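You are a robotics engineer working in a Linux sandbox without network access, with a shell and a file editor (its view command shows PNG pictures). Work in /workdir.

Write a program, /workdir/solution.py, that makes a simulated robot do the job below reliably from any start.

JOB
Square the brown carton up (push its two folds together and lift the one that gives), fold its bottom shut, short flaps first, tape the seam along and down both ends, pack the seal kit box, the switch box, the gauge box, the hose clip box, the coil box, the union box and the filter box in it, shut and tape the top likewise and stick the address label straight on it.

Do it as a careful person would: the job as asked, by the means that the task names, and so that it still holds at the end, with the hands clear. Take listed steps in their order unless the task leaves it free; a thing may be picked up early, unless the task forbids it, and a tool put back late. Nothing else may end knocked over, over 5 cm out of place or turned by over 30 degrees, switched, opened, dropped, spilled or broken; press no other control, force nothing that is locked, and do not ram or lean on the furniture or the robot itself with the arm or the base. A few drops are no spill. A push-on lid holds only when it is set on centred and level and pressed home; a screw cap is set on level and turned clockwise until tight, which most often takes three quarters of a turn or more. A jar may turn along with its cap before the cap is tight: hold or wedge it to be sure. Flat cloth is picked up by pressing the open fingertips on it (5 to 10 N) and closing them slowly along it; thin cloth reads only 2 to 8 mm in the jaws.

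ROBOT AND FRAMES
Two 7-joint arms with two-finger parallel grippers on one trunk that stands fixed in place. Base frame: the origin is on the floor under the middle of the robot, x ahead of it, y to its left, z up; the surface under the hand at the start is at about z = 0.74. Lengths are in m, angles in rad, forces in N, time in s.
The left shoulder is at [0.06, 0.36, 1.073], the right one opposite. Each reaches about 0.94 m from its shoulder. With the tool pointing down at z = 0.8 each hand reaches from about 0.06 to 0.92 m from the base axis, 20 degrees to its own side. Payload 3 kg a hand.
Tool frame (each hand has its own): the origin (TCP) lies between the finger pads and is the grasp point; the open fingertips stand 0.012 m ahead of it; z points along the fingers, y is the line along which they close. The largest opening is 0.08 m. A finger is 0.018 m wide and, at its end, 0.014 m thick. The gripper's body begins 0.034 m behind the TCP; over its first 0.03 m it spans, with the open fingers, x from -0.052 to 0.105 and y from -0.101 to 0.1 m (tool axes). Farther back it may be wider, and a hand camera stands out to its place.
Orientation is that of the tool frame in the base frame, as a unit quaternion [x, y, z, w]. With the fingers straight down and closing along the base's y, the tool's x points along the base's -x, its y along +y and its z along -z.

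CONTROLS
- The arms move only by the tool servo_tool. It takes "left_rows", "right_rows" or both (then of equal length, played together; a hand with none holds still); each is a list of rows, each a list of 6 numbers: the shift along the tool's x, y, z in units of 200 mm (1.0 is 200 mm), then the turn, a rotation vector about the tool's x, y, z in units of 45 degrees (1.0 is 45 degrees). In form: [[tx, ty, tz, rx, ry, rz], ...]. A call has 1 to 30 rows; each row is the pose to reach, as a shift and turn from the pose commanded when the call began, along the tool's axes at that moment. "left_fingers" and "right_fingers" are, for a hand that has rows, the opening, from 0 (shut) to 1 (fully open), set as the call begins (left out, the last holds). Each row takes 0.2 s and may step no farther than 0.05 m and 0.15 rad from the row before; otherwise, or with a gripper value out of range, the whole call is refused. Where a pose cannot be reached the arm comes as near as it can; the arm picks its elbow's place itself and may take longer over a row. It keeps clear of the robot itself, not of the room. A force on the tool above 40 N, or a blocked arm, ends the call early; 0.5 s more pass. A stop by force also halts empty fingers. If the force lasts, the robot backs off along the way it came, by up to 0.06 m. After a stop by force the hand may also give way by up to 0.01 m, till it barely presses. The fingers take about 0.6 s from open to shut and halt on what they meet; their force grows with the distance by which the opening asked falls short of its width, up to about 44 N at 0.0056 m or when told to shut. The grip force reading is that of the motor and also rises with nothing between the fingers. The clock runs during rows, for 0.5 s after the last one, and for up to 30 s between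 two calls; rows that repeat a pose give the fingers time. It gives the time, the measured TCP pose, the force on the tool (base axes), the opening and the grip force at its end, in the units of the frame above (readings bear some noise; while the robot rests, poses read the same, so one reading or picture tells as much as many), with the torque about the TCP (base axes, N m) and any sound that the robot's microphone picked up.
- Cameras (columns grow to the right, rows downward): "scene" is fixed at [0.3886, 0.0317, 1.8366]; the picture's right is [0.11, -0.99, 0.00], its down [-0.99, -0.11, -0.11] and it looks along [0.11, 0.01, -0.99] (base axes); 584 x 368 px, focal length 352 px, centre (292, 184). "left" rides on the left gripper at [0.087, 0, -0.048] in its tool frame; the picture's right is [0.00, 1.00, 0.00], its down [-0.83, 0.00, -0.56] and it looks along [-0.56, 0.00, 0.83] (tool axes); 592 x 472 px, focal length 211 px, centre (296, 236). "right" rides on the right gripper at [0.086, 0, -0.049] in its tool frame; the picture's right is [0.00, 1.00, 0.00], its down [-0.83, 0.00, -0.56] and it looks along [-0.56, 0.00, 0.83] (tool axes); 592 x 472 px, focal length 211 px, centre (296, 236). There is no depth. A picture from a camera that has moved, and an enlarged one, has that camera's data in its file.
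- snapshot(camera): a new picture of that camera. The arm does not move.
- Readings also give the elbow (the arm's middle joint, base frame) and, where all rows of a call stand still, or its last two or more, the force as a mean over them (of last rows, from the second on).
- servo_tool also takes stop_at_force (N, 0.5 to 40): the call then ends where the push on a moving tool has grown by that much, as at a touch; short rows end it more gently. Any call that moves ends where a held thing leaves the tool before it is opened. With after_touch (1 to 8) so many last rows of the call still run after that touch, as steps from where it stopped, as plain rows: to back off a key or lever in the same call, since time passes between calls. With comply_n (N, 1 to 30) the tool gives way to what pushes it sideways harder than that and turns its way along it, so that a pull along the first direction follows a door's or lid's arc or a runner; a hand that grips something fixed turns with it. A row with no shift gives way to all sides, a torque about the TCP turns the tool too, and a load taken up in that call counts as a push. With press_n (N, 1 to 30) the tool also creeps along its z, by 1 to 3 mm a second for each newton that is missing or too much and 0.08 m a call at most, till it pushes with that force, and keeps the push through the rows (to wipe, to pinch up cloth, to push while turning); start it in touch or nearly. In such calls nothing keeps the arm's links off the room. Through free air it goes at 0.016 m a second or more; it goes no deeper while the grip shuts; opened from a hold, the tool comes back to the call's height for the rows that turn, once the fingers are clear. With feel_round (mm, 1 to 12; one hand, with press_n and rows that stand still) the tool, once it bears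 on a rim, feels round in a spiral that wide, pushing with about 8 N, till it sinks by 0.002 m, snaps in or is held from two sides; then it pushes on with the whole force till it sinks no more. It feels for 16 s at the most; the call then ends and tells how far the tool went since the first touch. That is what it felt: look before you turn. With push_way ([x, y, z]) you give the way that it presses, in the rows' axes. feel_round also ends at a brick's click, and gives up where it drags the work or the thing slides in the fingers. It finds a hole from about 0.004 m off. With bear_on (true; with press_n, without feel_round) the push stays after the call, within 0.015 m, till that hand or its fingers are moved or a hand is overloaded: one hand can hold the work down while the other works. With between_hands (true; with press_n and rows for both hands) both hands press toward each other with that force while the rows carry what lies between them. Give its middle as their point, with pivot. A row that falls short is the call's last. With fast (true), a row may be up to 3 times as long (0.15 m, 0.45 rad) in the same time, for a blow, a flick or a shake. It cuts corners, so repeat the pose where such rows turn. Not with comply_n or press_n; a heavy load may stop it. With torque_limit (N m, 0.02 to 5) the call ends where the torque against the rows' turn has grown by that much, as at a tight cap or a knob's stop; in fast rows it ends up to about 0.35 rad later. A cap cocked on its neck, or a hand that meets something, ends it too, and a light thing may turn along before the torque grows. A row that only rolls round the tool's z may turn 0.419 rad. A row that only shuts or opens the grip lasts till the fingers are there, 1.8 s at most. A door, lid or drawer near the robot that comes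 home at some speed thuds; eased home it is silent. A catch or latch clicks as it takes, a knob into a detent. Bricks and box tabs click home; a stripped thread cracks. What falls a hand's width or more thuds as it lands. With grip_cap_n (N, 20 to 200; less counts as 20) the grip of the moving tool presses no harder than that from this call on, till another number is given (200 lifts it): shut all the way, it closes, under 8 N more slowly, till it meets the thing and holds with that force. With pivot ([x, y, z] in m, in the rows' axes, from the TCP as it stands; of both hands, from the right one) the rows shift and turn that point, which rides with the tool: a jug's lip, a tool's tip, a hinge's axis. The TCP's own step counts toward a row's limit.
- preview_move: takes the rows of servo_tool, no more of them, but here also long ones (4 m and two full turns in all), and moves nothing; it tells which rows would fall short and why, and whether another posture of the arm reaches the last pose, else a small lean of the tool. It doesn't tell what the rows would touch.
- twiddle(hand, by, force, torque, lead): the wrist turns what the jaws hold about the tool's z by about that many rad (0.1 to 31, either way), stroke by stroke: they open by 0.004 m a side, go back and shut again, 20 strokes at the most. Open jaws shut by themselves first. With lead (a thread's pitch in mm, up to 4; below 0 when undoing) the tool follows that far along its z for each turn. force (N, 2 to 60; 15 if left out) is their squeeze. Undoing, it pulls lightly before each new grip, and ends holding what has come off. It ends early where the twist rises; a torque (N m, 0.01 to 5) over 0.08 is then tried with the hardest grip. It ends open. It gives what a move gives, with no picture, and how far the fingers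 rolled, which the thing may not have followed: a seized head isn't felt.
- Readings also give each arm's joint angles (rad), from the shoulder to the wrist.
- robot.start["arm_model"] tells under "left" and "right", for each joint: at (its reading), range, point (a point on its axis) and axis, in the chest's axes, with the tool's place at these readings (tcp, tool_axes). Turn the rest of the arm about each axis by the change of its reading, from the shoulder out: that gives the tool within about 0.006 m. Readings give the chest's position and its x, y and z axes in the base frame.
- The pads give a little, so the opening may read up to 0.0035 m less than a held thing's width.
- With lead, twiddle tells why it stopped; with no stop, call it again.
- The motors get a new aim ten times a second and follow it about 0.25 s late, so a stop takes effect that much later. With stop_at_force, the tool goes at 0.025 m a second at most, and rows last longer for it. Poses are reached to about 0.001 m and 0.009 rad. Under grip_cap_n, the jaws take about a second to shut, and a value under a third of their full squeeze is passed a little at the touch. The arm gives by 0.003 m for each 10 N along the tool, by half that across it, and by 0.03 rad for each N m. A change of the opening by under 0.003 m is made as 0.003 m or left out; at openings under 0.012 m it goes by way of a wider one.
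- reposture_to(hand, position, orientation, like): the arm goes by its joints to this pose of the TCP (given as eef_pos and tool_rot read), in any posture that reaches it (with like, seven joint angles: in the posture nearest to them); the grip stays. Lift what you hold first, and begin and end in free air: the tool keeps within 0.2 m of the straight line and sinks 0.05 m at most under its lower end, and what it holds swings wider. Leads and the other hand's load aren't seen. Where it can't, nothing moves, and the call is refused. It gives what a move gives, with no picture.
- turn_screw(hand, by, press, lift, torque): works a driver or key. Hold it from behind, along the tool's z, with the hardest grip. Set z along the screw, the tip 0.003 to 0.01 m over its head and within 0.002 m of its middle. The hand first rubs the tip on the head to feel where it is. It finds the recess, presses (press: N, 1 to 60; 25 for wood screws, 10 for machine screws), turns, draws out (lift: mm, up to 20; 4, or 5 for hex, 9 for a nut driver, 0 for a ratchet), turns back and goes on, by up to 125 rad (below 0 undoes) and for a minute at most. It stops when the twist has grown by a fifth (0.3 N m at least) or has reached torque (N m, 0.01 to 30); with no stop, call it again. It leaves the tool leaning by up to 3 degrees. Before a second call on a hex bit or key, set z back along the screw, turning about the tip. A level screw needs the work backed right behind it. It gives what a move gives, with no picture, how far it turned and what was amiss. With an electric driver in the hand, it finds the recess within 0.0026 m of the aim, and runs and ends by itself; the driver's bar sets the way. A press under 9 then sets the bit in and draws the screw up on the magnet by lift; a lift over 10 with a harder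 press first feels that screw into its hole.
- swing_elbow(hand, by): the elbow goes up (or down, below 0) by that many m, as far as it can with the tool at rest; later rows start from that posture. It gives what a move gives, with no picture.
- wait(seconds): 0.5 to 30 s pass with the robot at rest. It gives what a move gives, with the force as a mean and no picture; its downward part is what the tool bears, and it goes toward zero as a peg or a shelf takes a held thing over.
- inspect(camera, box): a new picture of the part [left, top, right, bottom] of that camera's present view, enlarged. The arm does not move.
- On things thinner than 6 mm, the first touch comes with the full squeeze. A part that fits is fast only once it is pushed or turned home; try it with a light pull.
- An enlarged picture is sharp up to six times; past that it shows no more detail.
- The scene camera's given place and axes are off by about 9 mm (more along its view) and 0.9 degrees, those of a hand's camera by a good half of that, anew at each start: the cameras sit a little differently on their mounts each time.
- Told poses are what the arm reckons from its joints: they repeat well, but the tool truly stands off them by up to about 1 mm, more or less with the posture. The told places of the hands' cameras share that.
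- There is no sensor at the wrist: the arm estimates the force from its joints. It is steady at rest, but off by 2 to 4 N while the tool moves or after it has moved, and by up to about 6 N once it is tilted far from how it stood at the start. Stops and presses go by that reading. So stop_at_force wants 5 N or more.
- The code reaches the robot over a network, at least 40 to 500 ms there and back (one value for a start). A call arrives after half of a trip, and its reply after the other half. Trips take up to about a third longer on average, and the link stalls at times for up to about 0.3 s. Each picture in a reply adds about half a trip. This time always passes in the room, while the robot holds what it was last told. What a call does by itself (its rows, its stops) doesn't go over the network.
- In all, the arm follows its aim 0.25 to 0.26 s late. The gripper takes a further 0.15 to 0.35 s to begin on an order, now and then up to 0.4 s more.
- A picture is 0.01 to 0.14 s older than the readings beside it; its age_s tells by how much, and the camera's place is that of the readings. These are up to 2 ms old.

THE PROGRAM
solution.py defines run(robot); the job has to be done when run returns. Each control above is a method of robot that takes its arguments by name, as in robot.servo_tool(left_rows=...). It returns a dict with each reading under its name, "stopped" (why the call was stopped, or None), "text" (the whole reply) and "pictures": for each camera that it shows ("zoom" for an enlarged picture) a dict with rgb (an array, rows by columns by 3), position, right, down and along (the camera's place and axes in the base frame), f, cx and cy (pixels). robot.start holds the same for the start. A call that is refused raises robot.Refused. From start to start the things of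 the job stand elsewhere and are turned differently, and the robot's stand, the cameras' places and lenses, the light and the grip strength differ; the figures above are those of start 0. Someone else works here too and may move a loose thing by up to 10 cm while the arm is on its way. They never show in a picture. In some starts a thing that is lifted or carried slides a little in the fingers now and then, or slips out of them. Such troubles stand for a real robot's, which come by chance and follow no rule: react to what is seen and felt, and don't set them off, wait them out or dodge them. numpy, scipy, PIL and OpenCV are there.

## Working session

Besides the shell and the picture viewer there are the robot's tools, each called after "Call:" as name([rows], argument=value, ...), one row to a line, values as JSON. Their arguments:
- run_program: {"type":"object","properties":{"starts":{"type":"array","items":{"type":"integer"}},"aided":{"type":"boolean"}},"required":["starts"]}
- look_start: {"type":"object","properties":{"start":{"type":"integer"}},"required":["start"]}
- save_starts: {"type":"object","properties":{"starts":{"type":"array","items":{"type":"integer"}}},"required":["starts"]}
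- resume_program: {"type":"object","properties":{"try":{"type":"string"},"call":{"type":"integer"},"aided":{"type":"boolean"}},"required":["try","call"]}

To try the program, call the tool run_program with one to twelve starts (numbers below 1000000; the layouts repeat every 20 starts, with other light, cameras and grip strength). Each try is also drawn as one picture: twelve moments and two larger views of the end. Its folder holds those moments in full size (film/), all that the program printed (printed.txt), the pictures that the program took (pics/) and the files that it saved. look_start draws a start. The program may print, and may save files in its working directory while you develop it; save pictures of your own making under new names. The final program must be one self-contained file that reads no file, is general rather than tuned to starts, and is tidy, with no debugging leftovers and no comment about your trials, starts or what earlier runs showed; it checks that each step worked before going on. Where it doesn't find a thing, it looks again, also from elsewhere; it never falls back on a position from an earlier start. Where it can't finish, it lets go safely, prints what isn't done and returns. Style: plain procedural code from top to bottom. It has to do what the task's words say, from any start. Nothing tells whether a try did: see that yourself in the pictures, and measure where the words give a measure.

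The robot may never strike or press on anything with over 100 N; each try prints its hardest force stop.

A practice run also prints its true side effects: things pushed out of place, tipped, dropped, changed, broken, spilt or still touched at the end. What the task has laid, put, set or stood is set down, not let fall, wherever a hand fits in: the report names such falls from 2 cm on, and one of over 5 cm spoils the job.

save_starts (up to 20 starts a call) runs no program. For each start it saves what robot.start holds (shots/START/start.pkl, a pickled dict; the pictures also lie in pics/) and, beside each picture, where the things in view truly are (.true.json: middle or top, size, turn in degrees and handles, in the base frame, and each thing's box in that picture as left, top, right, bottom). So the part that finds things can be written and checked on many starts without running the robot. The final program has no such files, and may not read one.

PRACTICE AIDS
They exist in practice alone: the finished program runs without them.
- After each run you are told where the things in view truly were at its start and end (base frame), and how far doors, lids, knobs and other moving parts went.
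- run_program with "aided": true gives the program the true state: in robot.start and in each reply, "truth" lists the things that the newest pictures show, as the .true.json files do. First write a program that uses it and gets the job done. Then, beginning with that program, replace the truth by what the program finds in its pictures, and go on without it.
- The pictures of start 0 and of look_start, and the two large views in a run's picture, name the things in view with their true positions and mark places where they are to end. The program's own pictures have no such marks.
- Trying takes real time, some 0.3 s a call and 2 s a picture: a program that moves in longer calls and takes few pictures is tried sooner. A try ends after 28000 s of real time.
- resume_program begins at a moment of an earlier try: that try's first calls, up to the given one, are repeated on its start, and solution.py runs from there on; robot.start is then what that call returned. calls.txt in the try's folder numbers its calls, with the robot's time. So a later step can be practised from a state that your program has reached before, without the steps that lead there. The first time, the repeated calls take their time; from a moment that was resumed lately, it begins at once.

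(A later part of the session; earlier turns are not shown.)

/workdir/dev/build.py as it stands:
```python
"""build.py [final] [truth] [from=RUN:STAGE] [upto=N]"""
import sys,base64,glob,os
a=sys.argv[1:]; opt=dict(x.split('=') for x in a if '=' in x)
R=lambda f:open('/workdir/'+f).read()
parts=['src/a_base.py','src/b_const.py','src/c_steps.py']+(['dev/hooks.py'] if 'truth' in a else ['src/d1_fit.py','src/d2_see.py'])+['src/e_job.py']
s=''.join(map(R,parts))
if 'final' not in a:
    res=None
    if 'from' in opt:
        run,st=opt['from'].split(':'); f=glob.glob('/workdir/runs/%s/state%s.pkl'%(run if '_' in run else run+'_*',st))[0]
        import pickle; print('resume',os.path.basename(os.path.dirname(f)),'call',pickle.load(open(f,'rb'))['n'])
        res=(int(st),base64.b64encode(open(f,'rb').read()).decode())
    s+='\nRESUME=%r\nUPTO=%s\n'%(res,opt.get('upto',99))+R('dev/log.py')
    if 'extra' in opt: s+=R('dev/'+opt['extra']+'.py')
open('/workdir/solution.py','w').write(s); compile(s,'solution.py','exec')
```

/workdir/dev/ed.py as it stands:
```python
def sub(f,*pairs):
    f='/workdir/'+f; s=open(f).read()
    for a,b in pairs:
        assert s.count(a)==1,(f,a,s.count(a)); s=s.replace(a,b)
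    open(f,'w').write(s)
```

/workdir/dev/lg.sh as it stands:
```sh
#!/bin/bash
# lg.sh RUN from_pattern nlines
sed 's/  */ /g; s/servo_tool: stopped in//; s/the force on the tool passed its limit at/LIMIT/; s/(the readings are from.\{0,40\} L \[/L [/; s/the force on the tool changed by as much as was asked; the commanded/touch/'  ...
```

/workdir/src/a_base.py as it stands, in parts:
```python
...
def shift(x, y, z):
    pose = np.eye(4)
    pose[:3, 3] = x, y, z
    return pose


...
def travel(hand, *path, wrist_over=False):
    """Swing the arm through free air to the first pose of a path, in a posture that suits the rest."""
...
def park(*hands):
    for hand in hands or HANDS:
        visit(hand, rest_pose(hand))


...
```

```bash
cd /workdir; cat src/d1_fit.py src/d2_see.py
```

```text
# ---------------------------------------------------------------- pictures

# Hue, its spread and the least saturation, once the table's grey has been made neutral.
COLOURS = {"card": (30, 6, 0.27), "tape": (29, 7, 0.57), "orange": (21, 6, 0.55), "purple": (267, 22, 0.2),
           "red": (0, 12, 0.4), "blue": (220, 16, 0.38), "green": (125, 35, 0.22), "yellow": (49, 9, 0.5)}


def project(view, points):
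    local = carry(view["back"], points)
    return view["f"] * local[..., :2] / np.maximum(local[..., 2:], 0.02) + view["centre"]


def on_level(view, pixel, height):
    """The point at a given height that a pixel shows."""
    camera = np.linalg.inv(view["back"])
    ray = camera[:3, :3] @ np.r_[(pixel - view["centre"]) / view["f"], 1]
    return camera[:3, 3] + ray * (height - camera[2, 3]) / min(ray[2], -0.01)


def sample(image, pixels):
    """The picture's values at an array of pixels, and 0 outside it."""
    pixels = np.atleast_3d(pixels).astype(np.float32)
    return cv2.remap(image, pixels, None, cv2.INTER_LINEAR, borderValue=0)


def silhouette(view, parts):
    """A mask of what convex parts, each given by its corners, cover in a picture."""
    mask = np.zeros(view["rgb"].shape[:2], np.uint8)
    for part in parts:
        corners = np.clip(16 * project(view, part), -1e6, 1e6).astype(np.int32)
        cv2.fillConvexPoly(mask, cv2.convexHull(corners), 1, cv2.LINE_8, 4)
    return mask


def table_grey(rgb):
    pixels = rgb[120:280, 100:500].reshape(-1, 3)
    grey = pixels[pixels.min(axis=1) > 0.7 * pixels.max(axis=1)]
    return np.median(grey[grey.sum(axis=1) <= np.percentile(grey.sum(axis=1), 60)], axis=0)


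def look(hand):
    """A picture from a hand's camera, with its colours balanced and the hand itself masked out."""
    picture = call("snapshot", camera=hand)["pictures"][hand]
    rgb = cv2.GaussianBlur(picture["rgb"].astype(np.float32), (0, 0), 0.7)
    if hand not in state["greys"]:
        state["greys"][hand] = table_grey(rgb)
    camera = tool(picture["position"], picture["along"], picture["right"]) @ state["mounts"][hand]
    view = {"hand": hand, "back": np.linalg.inv(camera), "f": picture["f"], "maps": {},
            "centre": np.array([picture["cx"], picture["cy"]]) - 0.5, "rgb": rgb / state["greys"][hand]}
    view["hsv"] = cv2.cvtColor(view["rgb"], cv2.COLOR_RGB2HSV)
    fingers = [[[x, side * (opening(hand) / 2 + y), z] for x in (-0.016, 0.017)
                for y, z in ((-0.006, 0.018), (0.021, 0.018), (-0.004, -0.04), (0.05, -0.04))] for side in (1, -1)]
    view["free"] = 1.0 - silhouette(view, carry(pose_of(hand), fingers)).astype(np.float32)
    view["free"][int(picture["cy"] + 0.6 * picture["f"]):] = 0
    return view


def likeness(view, colours):
    """For each pixel, from 1 (has one of these colours) to -1 (has none); 0 where the hand hides it."""
    if colours not in view["maps"]:
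        hue, saturation, value = cv2.split(view["hsv"])
        margins = []
        for colour in colours.split():
            if colour in COLOURS:
                middle, spread, least = COLOURS[colour]
                margins.append(np.minimum(3 - 3 * np.abs(wrap(hue - middle)) / spread, 20 * (saturation - least)))
            else:
                bright = {"white": 4 * (value - 1.5), "dark": 5 * (1.5 - value), "grey": 1}[colour]
                margins.append(np.minimum(20 * (0.2 - saturation), bright))
        view["maps"][colours] = (np.clip(np.max(margins, axis=0), -1, 1) * view["free"]).astype(np.float32)
    return view["maps"][colours]


def blobs(view, colours, height, depth):
    """The middles of the larger patches of a colour, taken to lie at a height over the table's front part."""
    region = cuboid(np.eye(4), (state["edge"] - 0.03, -0.85, height), (depth, state["side"] + 0.03, height))
    mask = (likeness(view, colours) > 0) * silhouette(view, [region])
    _, _, stats, middles = cv2.connectedComponentsWithStats(cv2.morphologyEx(mask, cv2.MORPH_CLOSE, np.ones((3, 3))))
    found = []
    for index in np.argsort(-stats[:, 4]):
        point = on_level(view, middles[index], height)
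        span = stats[index, 2:4].max() * carry(view["back"], point)[2] / view["f"]
        if index and stats[index, 4] > 25 and 0.015 < span < 0.22:
            found.append(point[:2])
    return found[:8]


# ---------------------------------------------------------------- fitting shapes to pictures
# A model turns a list of values, and the view it is wanted for, into convex parts.

def overlap(model, values, views, colours):
    total = 0.0
    for view in views:
        mask = silhouette(view, model(values, view))
        total += cv2.mean(likeness(view, colours), mask)[0] * cv2.countNonZero(mask)
    return total


def search(model, starts, strides, views, colours):
    """From the best of some starting values, step toward those whose outline covers most of the colour."""
    best, values = max(((overlap(model, start, views, colours), np.array(start, float)) for start in starts),
                       key=lambda pair: pair[0])
    moves = [sign * row for row in np.diag(strides) if row.any() for sign in (1, -1)]
    for scale in (1, 0.5, 0.25, 0.12):
        for _ in range(12):
            before = best
            for step in moves:
                score = overlap(model, values + scale * step, views, colours)
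                if score > best:
                    best, values = score, values + scale * step
            if best == before:
                break
    return values


def outline(view, parts):
    """Places along the outline of the parts: weights on their corners, and outward directions in the picture."""
    corners = [project(view, part).astype(np.float32) for part in parts]
    first = np.cumsum([0] + [len(part) for part in parts])
    hulls = [cv2.convexHull(points, returnPoints=False)[:, 0] for points in corners]
    pixels, weights, normals = np.vstack(corners), [], []
    for offset, hull in zip(first, hulls):
        for start, end in zip(offset + hull, offset + np.roll(hull, -1)):
            side = pixels[end] - pixels[start]
            count = int(min(np.linalg.norm(side) / 3, 60))
            row = np.zeros((count, len(pixels)))
            row[:, end] = (np.arange(count) + 0.5) / max(count, 1)
            row[:, start] = 1 - row[:, end]
            weights.append(row)
            normals += [unit([side[1], -side[0]])] * count if count else []
    weights, normals = np.vstack(weights), np.reshape(normals, (-1, 2))
    places, keep = project(view, weights @ np.vstack(parts)), np.ones(len(weights), bool)
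    for points, hull in zip(corners, hulls):
        sides = np.roll(points[hull], -1, axis=0) - points[hull]
        for beyond in (0.2, 3):
            offsets = (places + beyond * normals)[:, None] - points[hull]
            keep &= (sides[:, 0] * offsets[..., 1] - sides[:, 1] * offsets[..., 0] <= 0).any(axis=1)
    return weights[keep], normals[keep]


def match_edges(view, parts, colours, reach):
    """For the places on an outline, the nearest sharp edge where the colour ends; and how many could be seen."""
    weights, normals = outline(view, parts)
    if not len(weights):
        return weights, normals, normals, 0
    offsets = np.arange(-reach - 3, reach + 3.1, 0.5)
    places = project(view, weights @ np.vstack(parts))
    rays = places[:, None] + offsets[:, None] * normals[:, None]
    rgb, like = sample(view["rgb"], rays), sample(likeness(view, colours), rays)
    slope = np.linalg.norm(rgb[:, 2:] - rgb[:, :-2], axis=2)
    left, here, right = slope[:, 4:-6], slope[:, 5:-5], slope[:, 6:-4]
    fitting = (like[:, :-12] + like[:, 2:-10] > 0.3) & (like[:, 12:] < -0.3) & (here >= left) & (here > right)
    strength = np.where(fitting, here / (1 + (offsets[6:-6] / reach) ** 2), 0)
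    rows, best = np.arange(len(weights)), strength.argmax(axis=1)
    left, here, right = left[rows, best], here[rows, best], right[rows, best]
    distance = offsets[6:-6][best] + 0.25 * (right - left) / np.maximum(2 * here - left - right, 1e-6)
    seen = sample(view["free"], rays).min(axis=1) > 0.9
    found = seen & (strength[rows, best] > 0.04)
    return weights[found], normals[found], (places + distance[:, None] * normals)[found], seen.sum()


def edge_misses(view, parts, weights, normals, edges):
    return ((project(view, weights @ np.vstack(parts)) - edges) * normals).sum(axis=1)


def edge_share(views, parts, colours):
    """The share of the outline that lies on an edge of the colour."""
    hits, seen = 0, 0
    for view in views:
        *match, count = match_edges(view, parts, colours, 2)
        hits, seen = hits + (np.abs(edge_misses(view, parts, *match)) < 1.4).sum(), seen + count
    return hits / max(seen, 20)


def refine(model, values, spreads, views, colours, reaches=(4, 2)):
    """Fit the values to the edges in the pictures; each value is expected within about its spread."""
    def misses(change):
        return np.concatenate([0.5 * change] + [edge_misses(view, model(values + spreads * change, view), *match[:3])
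                                                for view, match in zip(views, matches)])

    values, spreads, change = np.array(values, float), np.array(spreads, float), np.zeros(len(values))
    for reach in reaches:
        matches = [match_edges(view, model(values + spreads * change, view), colours, reach) for view in views]
        change = least_squares(misses, change, loss="soft_l1", f_scale=0.4, max_nfev=15).x
    values = values + spreads * change
    return values, edge_share(views, model(values, views[0]), colours)


# ---------------------------------------------------------------- the shapes of the things

def cuboid(pose, low, high):
    return carry(pose, [[x, y, z] for x in (low[0], high[0]) for y in (low[1], high[1]) for z in (low[2], high[2])])


def disc(pose, middle, radius, heights):
    return carry(pose, [[middle[0] + radius * cos(angle), middle[1] + radius * sin(angle), z]
                        for angle in range(0, 360, 18) for z in heights])


def carton_shape(lie, values):
    """Walls and flaps, from x, y, yaw, the angle between the walls, and the angles of the four upper flaps."""
    x, y, yaw, rack, *flaps = values
    side = 0.085 * np.array([cos(rack), sin(rack), 0])
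    body = ground(x, y, yaw) @ {
        "lying": tool([0, -side[0], TABLE + CARD + side[1]], -X, -Y),
        "bottom up": shift(0, 0, BOTTOM_RIM - 0.0505),
        "on end": tool([0, 0, TABLE + HALF_LONG + CARD], -X, Z) @ turn(Z, 90 - rack),
        "upright": shift(0, 0, TOP_RIM - 0.0505)}[lie]
    parts = []
    for index, flap in enumerate(flaps):
        sign, long = 1 - 2 * (index % 2), index > 1
        middle, half, rim = (side, HALF_LONG, 0.0505) if long else (HALF_LONG * X, 0.085, 0.047)
        wall = body @ shift(*(sign * middle)) @ turn(Z, 90 - 90 * sign + (0 if long else rack - 180))
        parts.append(cuboid(wall, (-half, 0, -rim), (half, CARD, rim)))
        for end, angle in ((1, flap), (-1, 0 if lie in ("lying", "bottom up") else 90)):
            hinge = wall @ shift(0, CARD / 2, end * rim) @ turn(X, end * min(angle, 90))
            parts.append(cuboid(hinge, (SLOT - half, -CARD / 2, 0), (half - SLOT, CARD / 2, end * (0.0855 if long else 0.0845))))
    return parts


def box_shape(size, values, floor=TABLE):
    half = np.array(size) / 2
    return [cuboid(raised(ground(*values), floor + half[2]), -half, half)]


def gun_shape(values, view=None):
    gun = raised(ground(*values), TABLE)
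    return [cuboid(gun, (-0.058, -0.011, 0.0143), (0.068, 0.011, 0.0437)), disc(gun, ROLL, ROLL_RADIUS, (0.005, 0.053))]


def label_shape(values, height):
    return box_shape((0.114, 0.076, 0.0002), values, height)


# ---------------------------------------------------------------- where to look from

def place_of(pose):
    return [pose[0, 3], pose[1, 3], yaw_of(pose)]


def overview(hand):
    """A picture from high over the hand's half of the table."""
    visit(hand, shift(0.36, 0.29 * HANDS[hand] - 0.05, TABLE + 0.45) @ turn(Y, -10) @ down(0, 0, 0))
    return look(hand)


def views_round(hand, point, yaws, height):
    """Pictures of a point on the table, one by one, from those of several sides that the arm gets to."""
    for yaw in yaws:
        pose = ground(*point, yaw) @ down(0.086 - 0.5 * height, 0, TABLE + height)
        if plan_posture(hand, [pose])[0] > 0.05:
            with suppress(Failed):
                travel(hand, pose)
                yield look(hand)


def seek(name, finder, *sources):
    """Look for a thing in one picture after another till it is found."""
    for view in chain(*sources):
        pose = finder([view])
        if pose is not None:
            return pose
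    raise Failed(f"the {name} is nowhere to be seen")


# ---------------------------------------------------------------- the table and the cameras

def calibrate():
    """Find how the cameras really sit on the hands, from pictures of the flat carton from several sides."""
    def mount(values):
        return shift(*values[:3]) @ turn(X, values[3]) @ turn(Y, values[4]) @ turn(Z, values[5])

    def flat(values, view=None):
        return carton_shape("lying", [*values[:3], FLAT_RACK, 0, 0, 0, 0])

    def as_seen(values, view):
        error = mount(values[3:9] if view["hand"] == "left" else values[9:])
        return carry(np.linalg.inv(error @ view["back"]) @ view["back"], flat(values))

    starts = [[x, y, yaw] for x in (0.4, 0.5, 0.6, 0.7) for y in (-0.2, -0.1, 0, 0.1) for yaw in (-25, 0, 25)]
    views = [overview(hand) for hand in HANDS]
    place = search(flat, starts, (0.03, 0.03, 8), views, "card")
    middle = carry(ground(*place), [0, -0.085, 0])[:2]
    for hand, yaws in (("left", (-20, -75, -130)), ("right", (-15, 40, 90))):
        views += views_round(hand, middle, yaws, 0.3)
        views.append(overview(hand))
    values, _ = refine(as_seen, place.tolist() + [0] * 12, [0.02, 0.02, 5] + 2 * ([0.005] * 3 + [0.5] * 3),
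                       views, "card", (10, 5, 2, 2))
    if min(edge_share([view], as_seen(values, view), "card") for view in views) < 0.5:
        raise Failed("the pictures of the flat carton do not agree")
    state["mounts"] = {"left": mount(values[3:9]), "right": mount(values[9:])}
    state.update(lie="lying", carton=ground(*values[:3]), rack=FLAT_RACK, flaps=np.zeros(4))


def see_table(views):
    """Find the table's front edge and left side, and the foot of the leaflet at its back."""
    xs, ys = np.arange(0.2, 1.05, 0.004), np.arange(-0.5, 0.8, 0.004)
    points = np.stack(np.meshgrid(xs, ys, [TABLE], indexing="ij"), axis=-1)[:, :, 0]
    top, white = (sum(sample(likeness(view, colours), project(view, points)) for view in views) > 0
                  for colours in ("dark card", "white"))
    state["edge"] = xs[np.argmax(top[:, ys < 0.35].mean(axis=1) > 0.7)]
    front = (xs > state["edge"]) & (xs < state["edge"] + 0.35)
    state["side"] = ys[::-1][np.argmax(top[front].mean(axis=0)[::-1] > 0.6)]
    state["leaflet"] = xs[np.argmax((white[:, ys < 0.35].sum(axis=1) > 60) & (xs > state["edge"] + 0.3))]


# ---------------------------------------------------------------- the loose things

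def find(model, groups, views, colours, least=0.55):
    """The best fit of a thing that lies on a level, from several groups of starts; None if none is good."""
    fits = [refine(model, search(model, starts, (0.008, 0.008, 8), views, colours), (0.005, 0.005, 6), views, colours)
            for starts in groups]
    values, share = max(fits, key=lambda fit: fit[1], default=(None, 0))
    return ground(*values) if share > least else None


def at_blobs(views, colours, height, depth, yaws):
    places = []
    for place in [place for view in views for place in blobs(view, colours, height, depth)]:
        if all(np.linalg.norm(place - other) > 0.02 for other in places):
            places.append(place)
    return [[[*place, yaw] for yaw in yaws] for place in places]


def find_box(name, views, near=None):
    size, colour = BOXES[name]["size"], BOXES[name]["colour"]
    groups = [[place_of(near)]] if near is not None else at_blobs(
        views, colour, TABLE + size[2] / 2, state["leaflet"] - 0.015, range(0, 180, 20))
    return find(lambda values, view: box_shape(size, values), groups, views, colour)


def find_gun(views, near=None):
    groups = [[place_of(near)]] if near is not None else at_blobs(
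        views, "blue", TABLE + 0.03, state["leaflet"], range(0, 360, 15))
    return find(gun_shape, groups, views, "blue tape")


def find_label(views, height, near=None):
    groups = [[place_of(near)]] if near is not None else at_blobs(
        views, "white", height, state["leaflet"] + 0.2, range(-90, 90, 15))
    label = find(lambda values, view: label_shape(values, height), groups, views, "white", 0.75)
    return None if label is None else ground(*label[:2, 3], wrap(yaw_of(label), 180))


def still_there(name, old, new):
    if new is None or apart(old, new)[0] > 0.02 or apart(old, new)[1] > 0.25:
        raise Failed(f"the {name} is no longer where it was seen")
    return new


def box_field():
    return state["leaflet"] - 0.18, state["side"] - 0.33


def see_box(name):
    state["boxes"][name] = seek(
        name, lambda views: find_box(name, views), map(overview, ["left"]),
        views_round("left", box_field(), (-90, -30, -150, 30), 0.36), map(overview, HANDS),
        views_round("right", (state["edge"] + 0.25, -0.35), (0, 70), 0.36), map(overview, ["right"]))


def confirm_box(name):
    old = state["boxes"][name]
    state["boxes"][name] = still_there(name, old, find_box(name, [look("left")], old))
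    return state["boxes"][name]


def see_gun():
    field = state["edge"] + 0.2, state["gun"][1, 3] if "gun" in state else -0.45
    state["gun"] = seek("tape gun", find_gun, map(look, ["right"]), views_round("right", field, (0, 50, -50), 0.36),
                        map(overview, ["right"]))


def confirm_gun():
    state["gun"] = still_there("tape gun", state["gun"], find_gun([look("right")], state["gun"]))


def handle_tilt():
    """The angle of the held gun's handle about the line on which the jaws close, from how wide it looks."""
    def handle(values, view):
        held = pose_of("right") @ shift(0, values[0], 0) @ turn(Z, values[1]) @ turn(Y, values[2])
        return [cuboid(held, (0.02, -0.011, -0.012), (0.09, 0.011, 0))]

    return search(handle, [[0, 0, tilt] for tilt in range(-20, 21, 4)], (0.002, 2, 2), [look("right")], "blue")[2]


def see_gun_tilt():
    state["gun tilt"] = handle_tilt() - state["gun level"]
    if abs(state["gun tilt"]) > 15:
        raise Failed("the tape gun has slid too far in the fingers")


def see_label():
    field = state["leaflet"] - 0.04, state["feeder"][1, 3] if "feeder" in state else -0.33
    state["label"] = state["feeder"] = seek("label", lambda views: find_label(views, FEEDER_TOP), map(look, ["right"]),
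                                            views_round("right", field, (0, 40, -40), 0.33))


def confirm_label():
    state["label"] = still_there("label", state["label"], find_label([look("right")], FEEDER_TOP, state["label"]))


def see_label_on_carton():
    """Whether the label lies flat on the carton's top."""
    label = find_label([look(hand) for hand in HANDS], TOP_RIM + CARD, state["carton"] @ shift(0, -0.044, 0))
    if label is not None:
        state["label"] = label
    return label is not None


# ---------------------------------------------------------------- the carton

def fit_carton(lie, places, views):
    """The carton's values in one lie that fit the pictures best, and the share of its outline that matches."""
    def model(values, view):
        return carton_shape(lie, values)

    racks = (FLAT_RACK, 45, 90, 130) if lie == "lying" else (90,)
    folds = [(0, 0, 0, 0)]
    if lie in ("bottom up", "upright"):
        folds += [(62, 62, 0, 0), (88, 88, 52, 52), (90, 90, 90, 90)]
    free = np.full(4, len(folds) > 1)
    found = [search(model, [[*place, rack, *fold] for place in places], [0.02, 0.02, 6] + [0] * 5, views, "card")
             for rack in racks for fold in folds]
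    values = search(model, found, [0.005, 0.005, 2, 8 * (lie == "lying"), *(24 * free)], views, "card")
    return refine(model, values, [0.005, 0.005, 2, 2, *(1 + 5 * free)], views, "card", (5, 3, 2))


def see_carton(guesses):
    """Look at the carton with both hands clear, first for the guessed lies and poses, then for any."""
    park()
    views = [look(hand) for hand in HANDS]
    fits = [(*fit_carton(lie, [place_of(pose)], views), lie) for lie, pose in guesses.items()]
    if max(share for _, share, _ in fits) < 0.65:
        views += [overview(hand) for hand in HANDS]
        places = [state["carton"][:2, 3] + (x, y) for x in (-0.07, 0, 0.07) for y in (-0.07, 0, 0.07)]
        fits = [(*fit_carton(lie, [(*place, yaw_of(pose) + yaw) for place in places], views), lie)
                for lie, pose in guesses.items() for yaw in (0, 35, -35, 70, -70)]
        park()
    values, share, lie = max(fits, key=lambda fit: fit[1])
    if share < 0.5:
        raise Failed("the carton cannot be made out")
    state.update(lie=lie, carton=ground(*values[:3]), rack=values[3], flaps=np.minimum(values[4:], 90))
    return lie


def follow_carton(views):
    """Where these pictures put the carton, taken in the shape in which it was last seen."""
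    def model(values, view):
        return carton_shape(state["lie"], [*values, state["rack"], *state["flaps"]])

    old = place_of(state["carton"])
    new, share = refine(model, search(model, [old], (0.02, 0.02, 6), views, "card"), (0.004, 0.004, 2), views, "card")
    old, old_share = refine(model, old, (0.002, 0.002, 1), views, "card")
    return ground(*(new if share > old_share + 0.1 else old))


def confirm_carton(*hands):
    distance, angle = apart(state["carton"], follow_carton([look(hand) for hand in hands]))
    if distance > 0.008 or angle > 0.08:
        raise Failed("the carton is no longer where it was seen")


def see_inside(name):
    """Whether the box lies in the open carton."""
    lane, colour = BOXES[name]["stow"][0], BOXES[name]["colour"].replace("white", "grey")
    visit("left", state["carton"] @ down(0, lane * CAMERA_OFFSET, TABLE + 0.265, 90 * lane))
    view = look("left")
    state["carton"] = follow_carton([view, look("right")])
    inside = silhouette(view, [cuboid(state["carton"], (-0.115, -0.08, TABLE + 0.005), (0.115, 0.08, TABLE + 0.07))])
    patch = cv2.morphologyEx((likeness(view, colour) > 0) * inside, cv2.MORPH_CLOSE, np.ones((3, 3)))
    return cv2.morphologyEx(patch, cv2.MORPH_OPEN, np.ones((9, 9))).sum() > 250


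def see_tape(rim):
    """Whether tape, richer in colour than the card beside it, lies along the seam and down both ends."""
    carton, top = state["carton"], rim + CARD
    views = [look(hand) for hand in HANDS]
    views += islice(views_round("left", carry(carton, [0.12, 0, 0])[:2], (-115, -100), top - TABLE + 0.17), 1)
    park()
    strips = [(Z, [[x, y, top] for x in np.linspace(-0.105, 0.105, 15)]) for y in (-0.007, 0.007)]
    strips += [(end * X, [[end * (HALF_LONG + CARD), 0, top - z] for z in np.linspace(0.012, 0.032, 6)]) for end in (1, -1)]
    for normal, points in strips:
        richer = np.zeros(len(points))
        for view in views:
            facing = unit(carry(np.linalg.inv(view["back"] @ carton), [0, 0, 0]) - points[0]) @ normal
            left, middle, right = (sample(view["hsv"][..., 1] * view["free"],
                                          project(view, carry(carton, np.add(points, y * Y)))[None])[0] for y in (0.055, 0, -0.055))
            if facing > 0.15:
                richer = np.maximum(richer, middle - np.maximum(np.maximum(left, right), 0.38))
        if (richer > 0.05).mean() < 0.8:
            return False
    return True
```

```bash
cd /workdir; python3 - <<'E'
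exec(open('dev/ed.py').read())
sub('src/c_steps.py',('''    with suppress(Failed):
        park("right")
    with suppress(Failed):
        travel("right", shift(0, -0.1, 0)''','''    with suppress(Failed):
        travel("right", shift(0, -0.1, 0)'''))
E
python3 dev/build.py from=082_start3:10; cat dev/brief.sh; cat dev/log.py | head -80
```

```text
resume 082_start3 call 412
#!/bin/bash
# brief.sh RUN : unusual lines of all starts of a run
for d in /workdir/runs/$1_start*; do echo "--- $(basename $d)"; /workdir/dev/lg.sh $(basename $d) 'stage 0' 9999 ${2:-170} | awk '/^== stage/{s=$3} /LIMIT|REFUSED|ASTRAY|force |follow|wide|not inside|False|left the|thud|tilt|short/{print s": "$0}' | head -${3:-14}; done


# ================= DEV logging
import pickle, base64, traceback
DEV = dict(n=0, k=0, T={}, stage='')
import builtins
def print(*a, **k):
    with open('log.txt', 'a') as f: builtins.print(*a, file=f)
    if str(a[0]).startswith(('While', 'Stopped', 'The carton', '== end')): builtins.print(*[str(x)[:170] for x in a])
np.set_printoptions(precision=3, suppress=True, linewidth=200)
_call = call
def call(control, **a):
    DEV['n'] += 1
    try:
        r = _call(control, **a)
    except Failed as e:
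        DEV['n'] -= 1
        print('      REFUSED', control, a.get('hand'), np.round(a.get('position', [0]), 3), str(e)[25:300])
        raise
    snd = [v for k, v in r.items() if 'sound' in k and v]
    if r.get('stopped') or snd:
        print('      call %d t=%.0f %s: %s %s' % (DEV['n'], r['t'], control, (r['stopped'] or '')[:100], snd or ''), 'L', r['left_eef_pos'], r['left_ft_force'], 'R', r['right_eef_pos'], r['right_ft_force'])
    if 'fell short' in r['text'] or 'falls short' in r['text']:
        print('      call %d' % DEV['n'], [l for l in r['text'].split('\n') if 'short' in l][:2])
    for h in HANDS:
        f = np.linalg.norm(r.get(h + '_ft_force', 0))
        if f > 27: print('      call %d force %s %.0f at' % (DEV['n'], h, f), r[h + '_eef_pos'])
    if r.get('pictures'):
        for cam, pic in r['pictures'].items():
            d = {k: v for k, v in pic.items() if k != 'rgb'}
            src = a.get('camera')
            d.update(png=cv2.imencode('.png', pic['rgb'][..., ::-1])[1], truth=r.get('truth'), cam=src, zoom=cam == 'zoom', tag=DEV.get('tag'), stage=DEV['stage'], k=DEV['k'],
                     hands={h: pose_of(h) for h in HANDS}, gaps={h: opening(h) for h in HANDS}, t=state['reply']['t'], n=DEV['n'])
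            pickle.dump(d, open('v%03d_%s_%s.pkl' % (DEV['n'], DEV.get('tag'), src), 'wb'))
        DEV['T'].update({t['name']: t for t in r.get('truth') or []})
    return r

def _tagged(name, after=None):
    f = globals()[name]
    def g(*a, **k):
        old = DEV.get('tag'); DEV['tag'] = name.replace('_', '')
        try:
            r = f(*a, **k)
            if after: after(r, *a)
            return r
        finally: DEV['tag'] = old
    globals()[name] = g
def _truth(name):
    return next((t for t in state['reply'].get('truth') or [] if t['name'] == name), None)
def _err(pose, name, period=90):
    t = DEV['T'].get(name)
    if t is None: return ''
    c = t['handles'][0] if 'gun' in name else t['centre']
    return 'err %s %.1f' % (np.round(1000 * (pose[:2, 3] - c[:2]), 1), wrap(yaw_of(pose) - t['yaw'], period))
def _carton_note(r, *a):
    print('    carton', r, np.array(place_of(state['carton'])), 'rack %.1f' % state['rack'], np.round(state['flaps']), 'share %.2f' % DEV['share'], _err(state['carton'], 'brown carton'))
_fit_carton = fit_carton
def fit_carton(lie, places, views):
    r = _fit_carton(lie, places, views); DEV['share'] = max(r[1], DEV['share'] if DEV.get('share_n') == DEV['n'] else 0); DEV['share_n'] = DEV['n']
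    if len(places) > 1: print('      wide search', lie, '%.2f' % r[1])
    return r
_follow = follow_carton
def follow_carton(views):
    r = _follow(views); d = apart(r, state['carton'])
    if d[0] > 0.004 or d[1] > 0.03: print('      follow', DEV['n'], 'moved %.1f mm %.1f deg' % (1000 * d[0], np.degrees(d[1])))
    return r
_tagged('see_carton', _carton_note)
_tagged('confirm_box', lambda r, n: print('    ', n, np.array(place_of(r)), _err(r, n)))
_tagged('confirm_gun', lambda r: print('     gun', np.array(place_of(state['gun'])), _err(state['gun'], 'blue tape gun', 360)))
_tagged('confirm_label', lambda r: print('     label', np.array(place_of(state['label'])), _err(state['label'], 'address label')))
_tagged('see_label_on_carton', lambda r: print('     label on carton', r, np.array(place_of(np.linalg.inv(state['carton']) @ state['label']))))
_tagged('see_gun_tilt', lambda r: abs(state['gun tilt']) > 1.5 and print('     gun tilt %.1f' % state['gun tilt']))
_tagged('see_tape', lambda r, rim: print('     tape', r))
_tagged('see_inside', lambda r, n: r or print('     not inside', n))
_tagged('choose_spot', lambda r: print('    table', state['edge'], state['side'], state['leaflet'], 'spot', state['spot']))
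for _n in ('calibrate', 'see_box', 'see_gun', 'see_label', 'confirm_carton'): _tagged(_n)

_move1 = move
def move(paths, **k):
    try: return _move1(paths, **k)
```

Call:
resume_program(try="082_start3", call=412, aided=true)

```text
start 3: the program ran to its end; ended at 968 s after 46 calls; force stops 0; side effects: none; picture: runs/092_start3/film.png
truly, at the start (base frame, m): brown carton middle [0.5, -0.174, 0.742], turned -75.0 degrees; seal kit box middle [0.415, 0.274, 0.752], turned -107.0 degrees; brown carton inside top [0.457, -0.185, 0.828], turned -75.0 degrees; switch box middle [0.432, 0.058, 0.754], turned -55.0 degrees; gauge box middle [0.643, 0.316, 0.758], turned -11.0 degrees; hose clip box middle [0.456, 0.167, 0.755], turned 72.0 degrees; coil box middle [0.549, 0.216, 0.76], turned 95.0 degrees; union box middle [0.622, 0.149, 0.753], turned 87.0 degrees; filter box middle [0.56, 0.132, 0.759], turned 83.0 degrees; address label middle [0.778, -0.44, 0.815], turned -74.0 degrees; brown carton back wall middle [0.544, -0.338, 0.752], turned to 178.0 degrees (shut 90.0, open 0.0); brown carton back top flap middle [0.635, -0.314, 0.752], turned to 0.0 degrees (shut 90.0, open 0.0); brown carton back bottom flap middle [0.453, -0.362, 0.752], turned to 0.0 degrees (shut 90.0, open 0.0); brown carton front top flap middle [0.591, -0.15, 0.742], turned to 0.0 degrees (shut 90.0, open 0.0); brown carton left wall middle [0.491, -0.14, 0.749], turned to 2.0 degrees (shut 90.0, open 0.0); brown carton left top flap middle [0.578, -0.117, 0.749], turned to 0.0 degrees (shut 90.0, open 0.0)
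truly, at the end (base frame, m): brown carton middle [0.525, -0.167, 0.792], turned 165.0 degrees; address label middle [0.539, -0.128, 0.845], turned -105.0 degrees; brown carton front top flap middle [0.536, -0.125, 0.843], turned to 90.0 degrees (shut 90.0, open 0.0); brown carton right top flap middle [0.47, -0.062, 0.839], turned to 89.7 degrees (shut 90.0, open 0.0); brown carton back top flap middle [0.556, -0.04, 0.843], turned to 90.0 degrees (shut 90.0, open 0.0); brown carton right wall middle [0.428, -0.051, 0.792], turned to 89.1 degrees (shut 90.0, open 0.0); brown carton back wall middle [0.567, 0.001, 0.792], turned to 90.9 degrees (shut 90.0, open 0.0)
truly, parts that move: brown carton back wall turns from 90 (shut) to 0 (open) degrees: 178 at the start, 45.7 to 178 on the way, 90.9 at the end; brown carton back top flap turns from 90 (shut) to 0 (open) degrees: 0 at the start, -1.2 to 90.3 on the way, 90 at the end; brown carton back bottom flap turns from 90 (shut) to 0 (open) degrees: 0 at the start, 0 to 90.3 on the way, 90 at the end; brown carton front top flap turns from 90 (shut) to 0 (open) degrees: 0 at the start, -0.4 to 90.3 on the way, 90 at the end; brown carton left wall turns from 90 (shut) to 0 (open) degrees: 2 at the start, 2 to 134.3 on the way, 89.1 at the end; brown carton left top flap turns from 90 (shut) to 0 (open) degrees: 0 at the start, 0 to 107.9 on the way, 89.7 at the end; brown carton left bottom flap turns from 90 (shut) to 0 (open) degrees: 0 at the start, 0 to 148.8 on the way, 89.7 at the end; brown carton front bottom flap turns from 90 (shut) to 0 (open) degrees: 0 at the start, -0.7 to 90.3 on the way, 90 at the end
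The carton is packed, taped and labelled.
== end: call 458 t=967
```

```bash
cd /workdir; python3 dev/build.py
```

```text
(no output)
```

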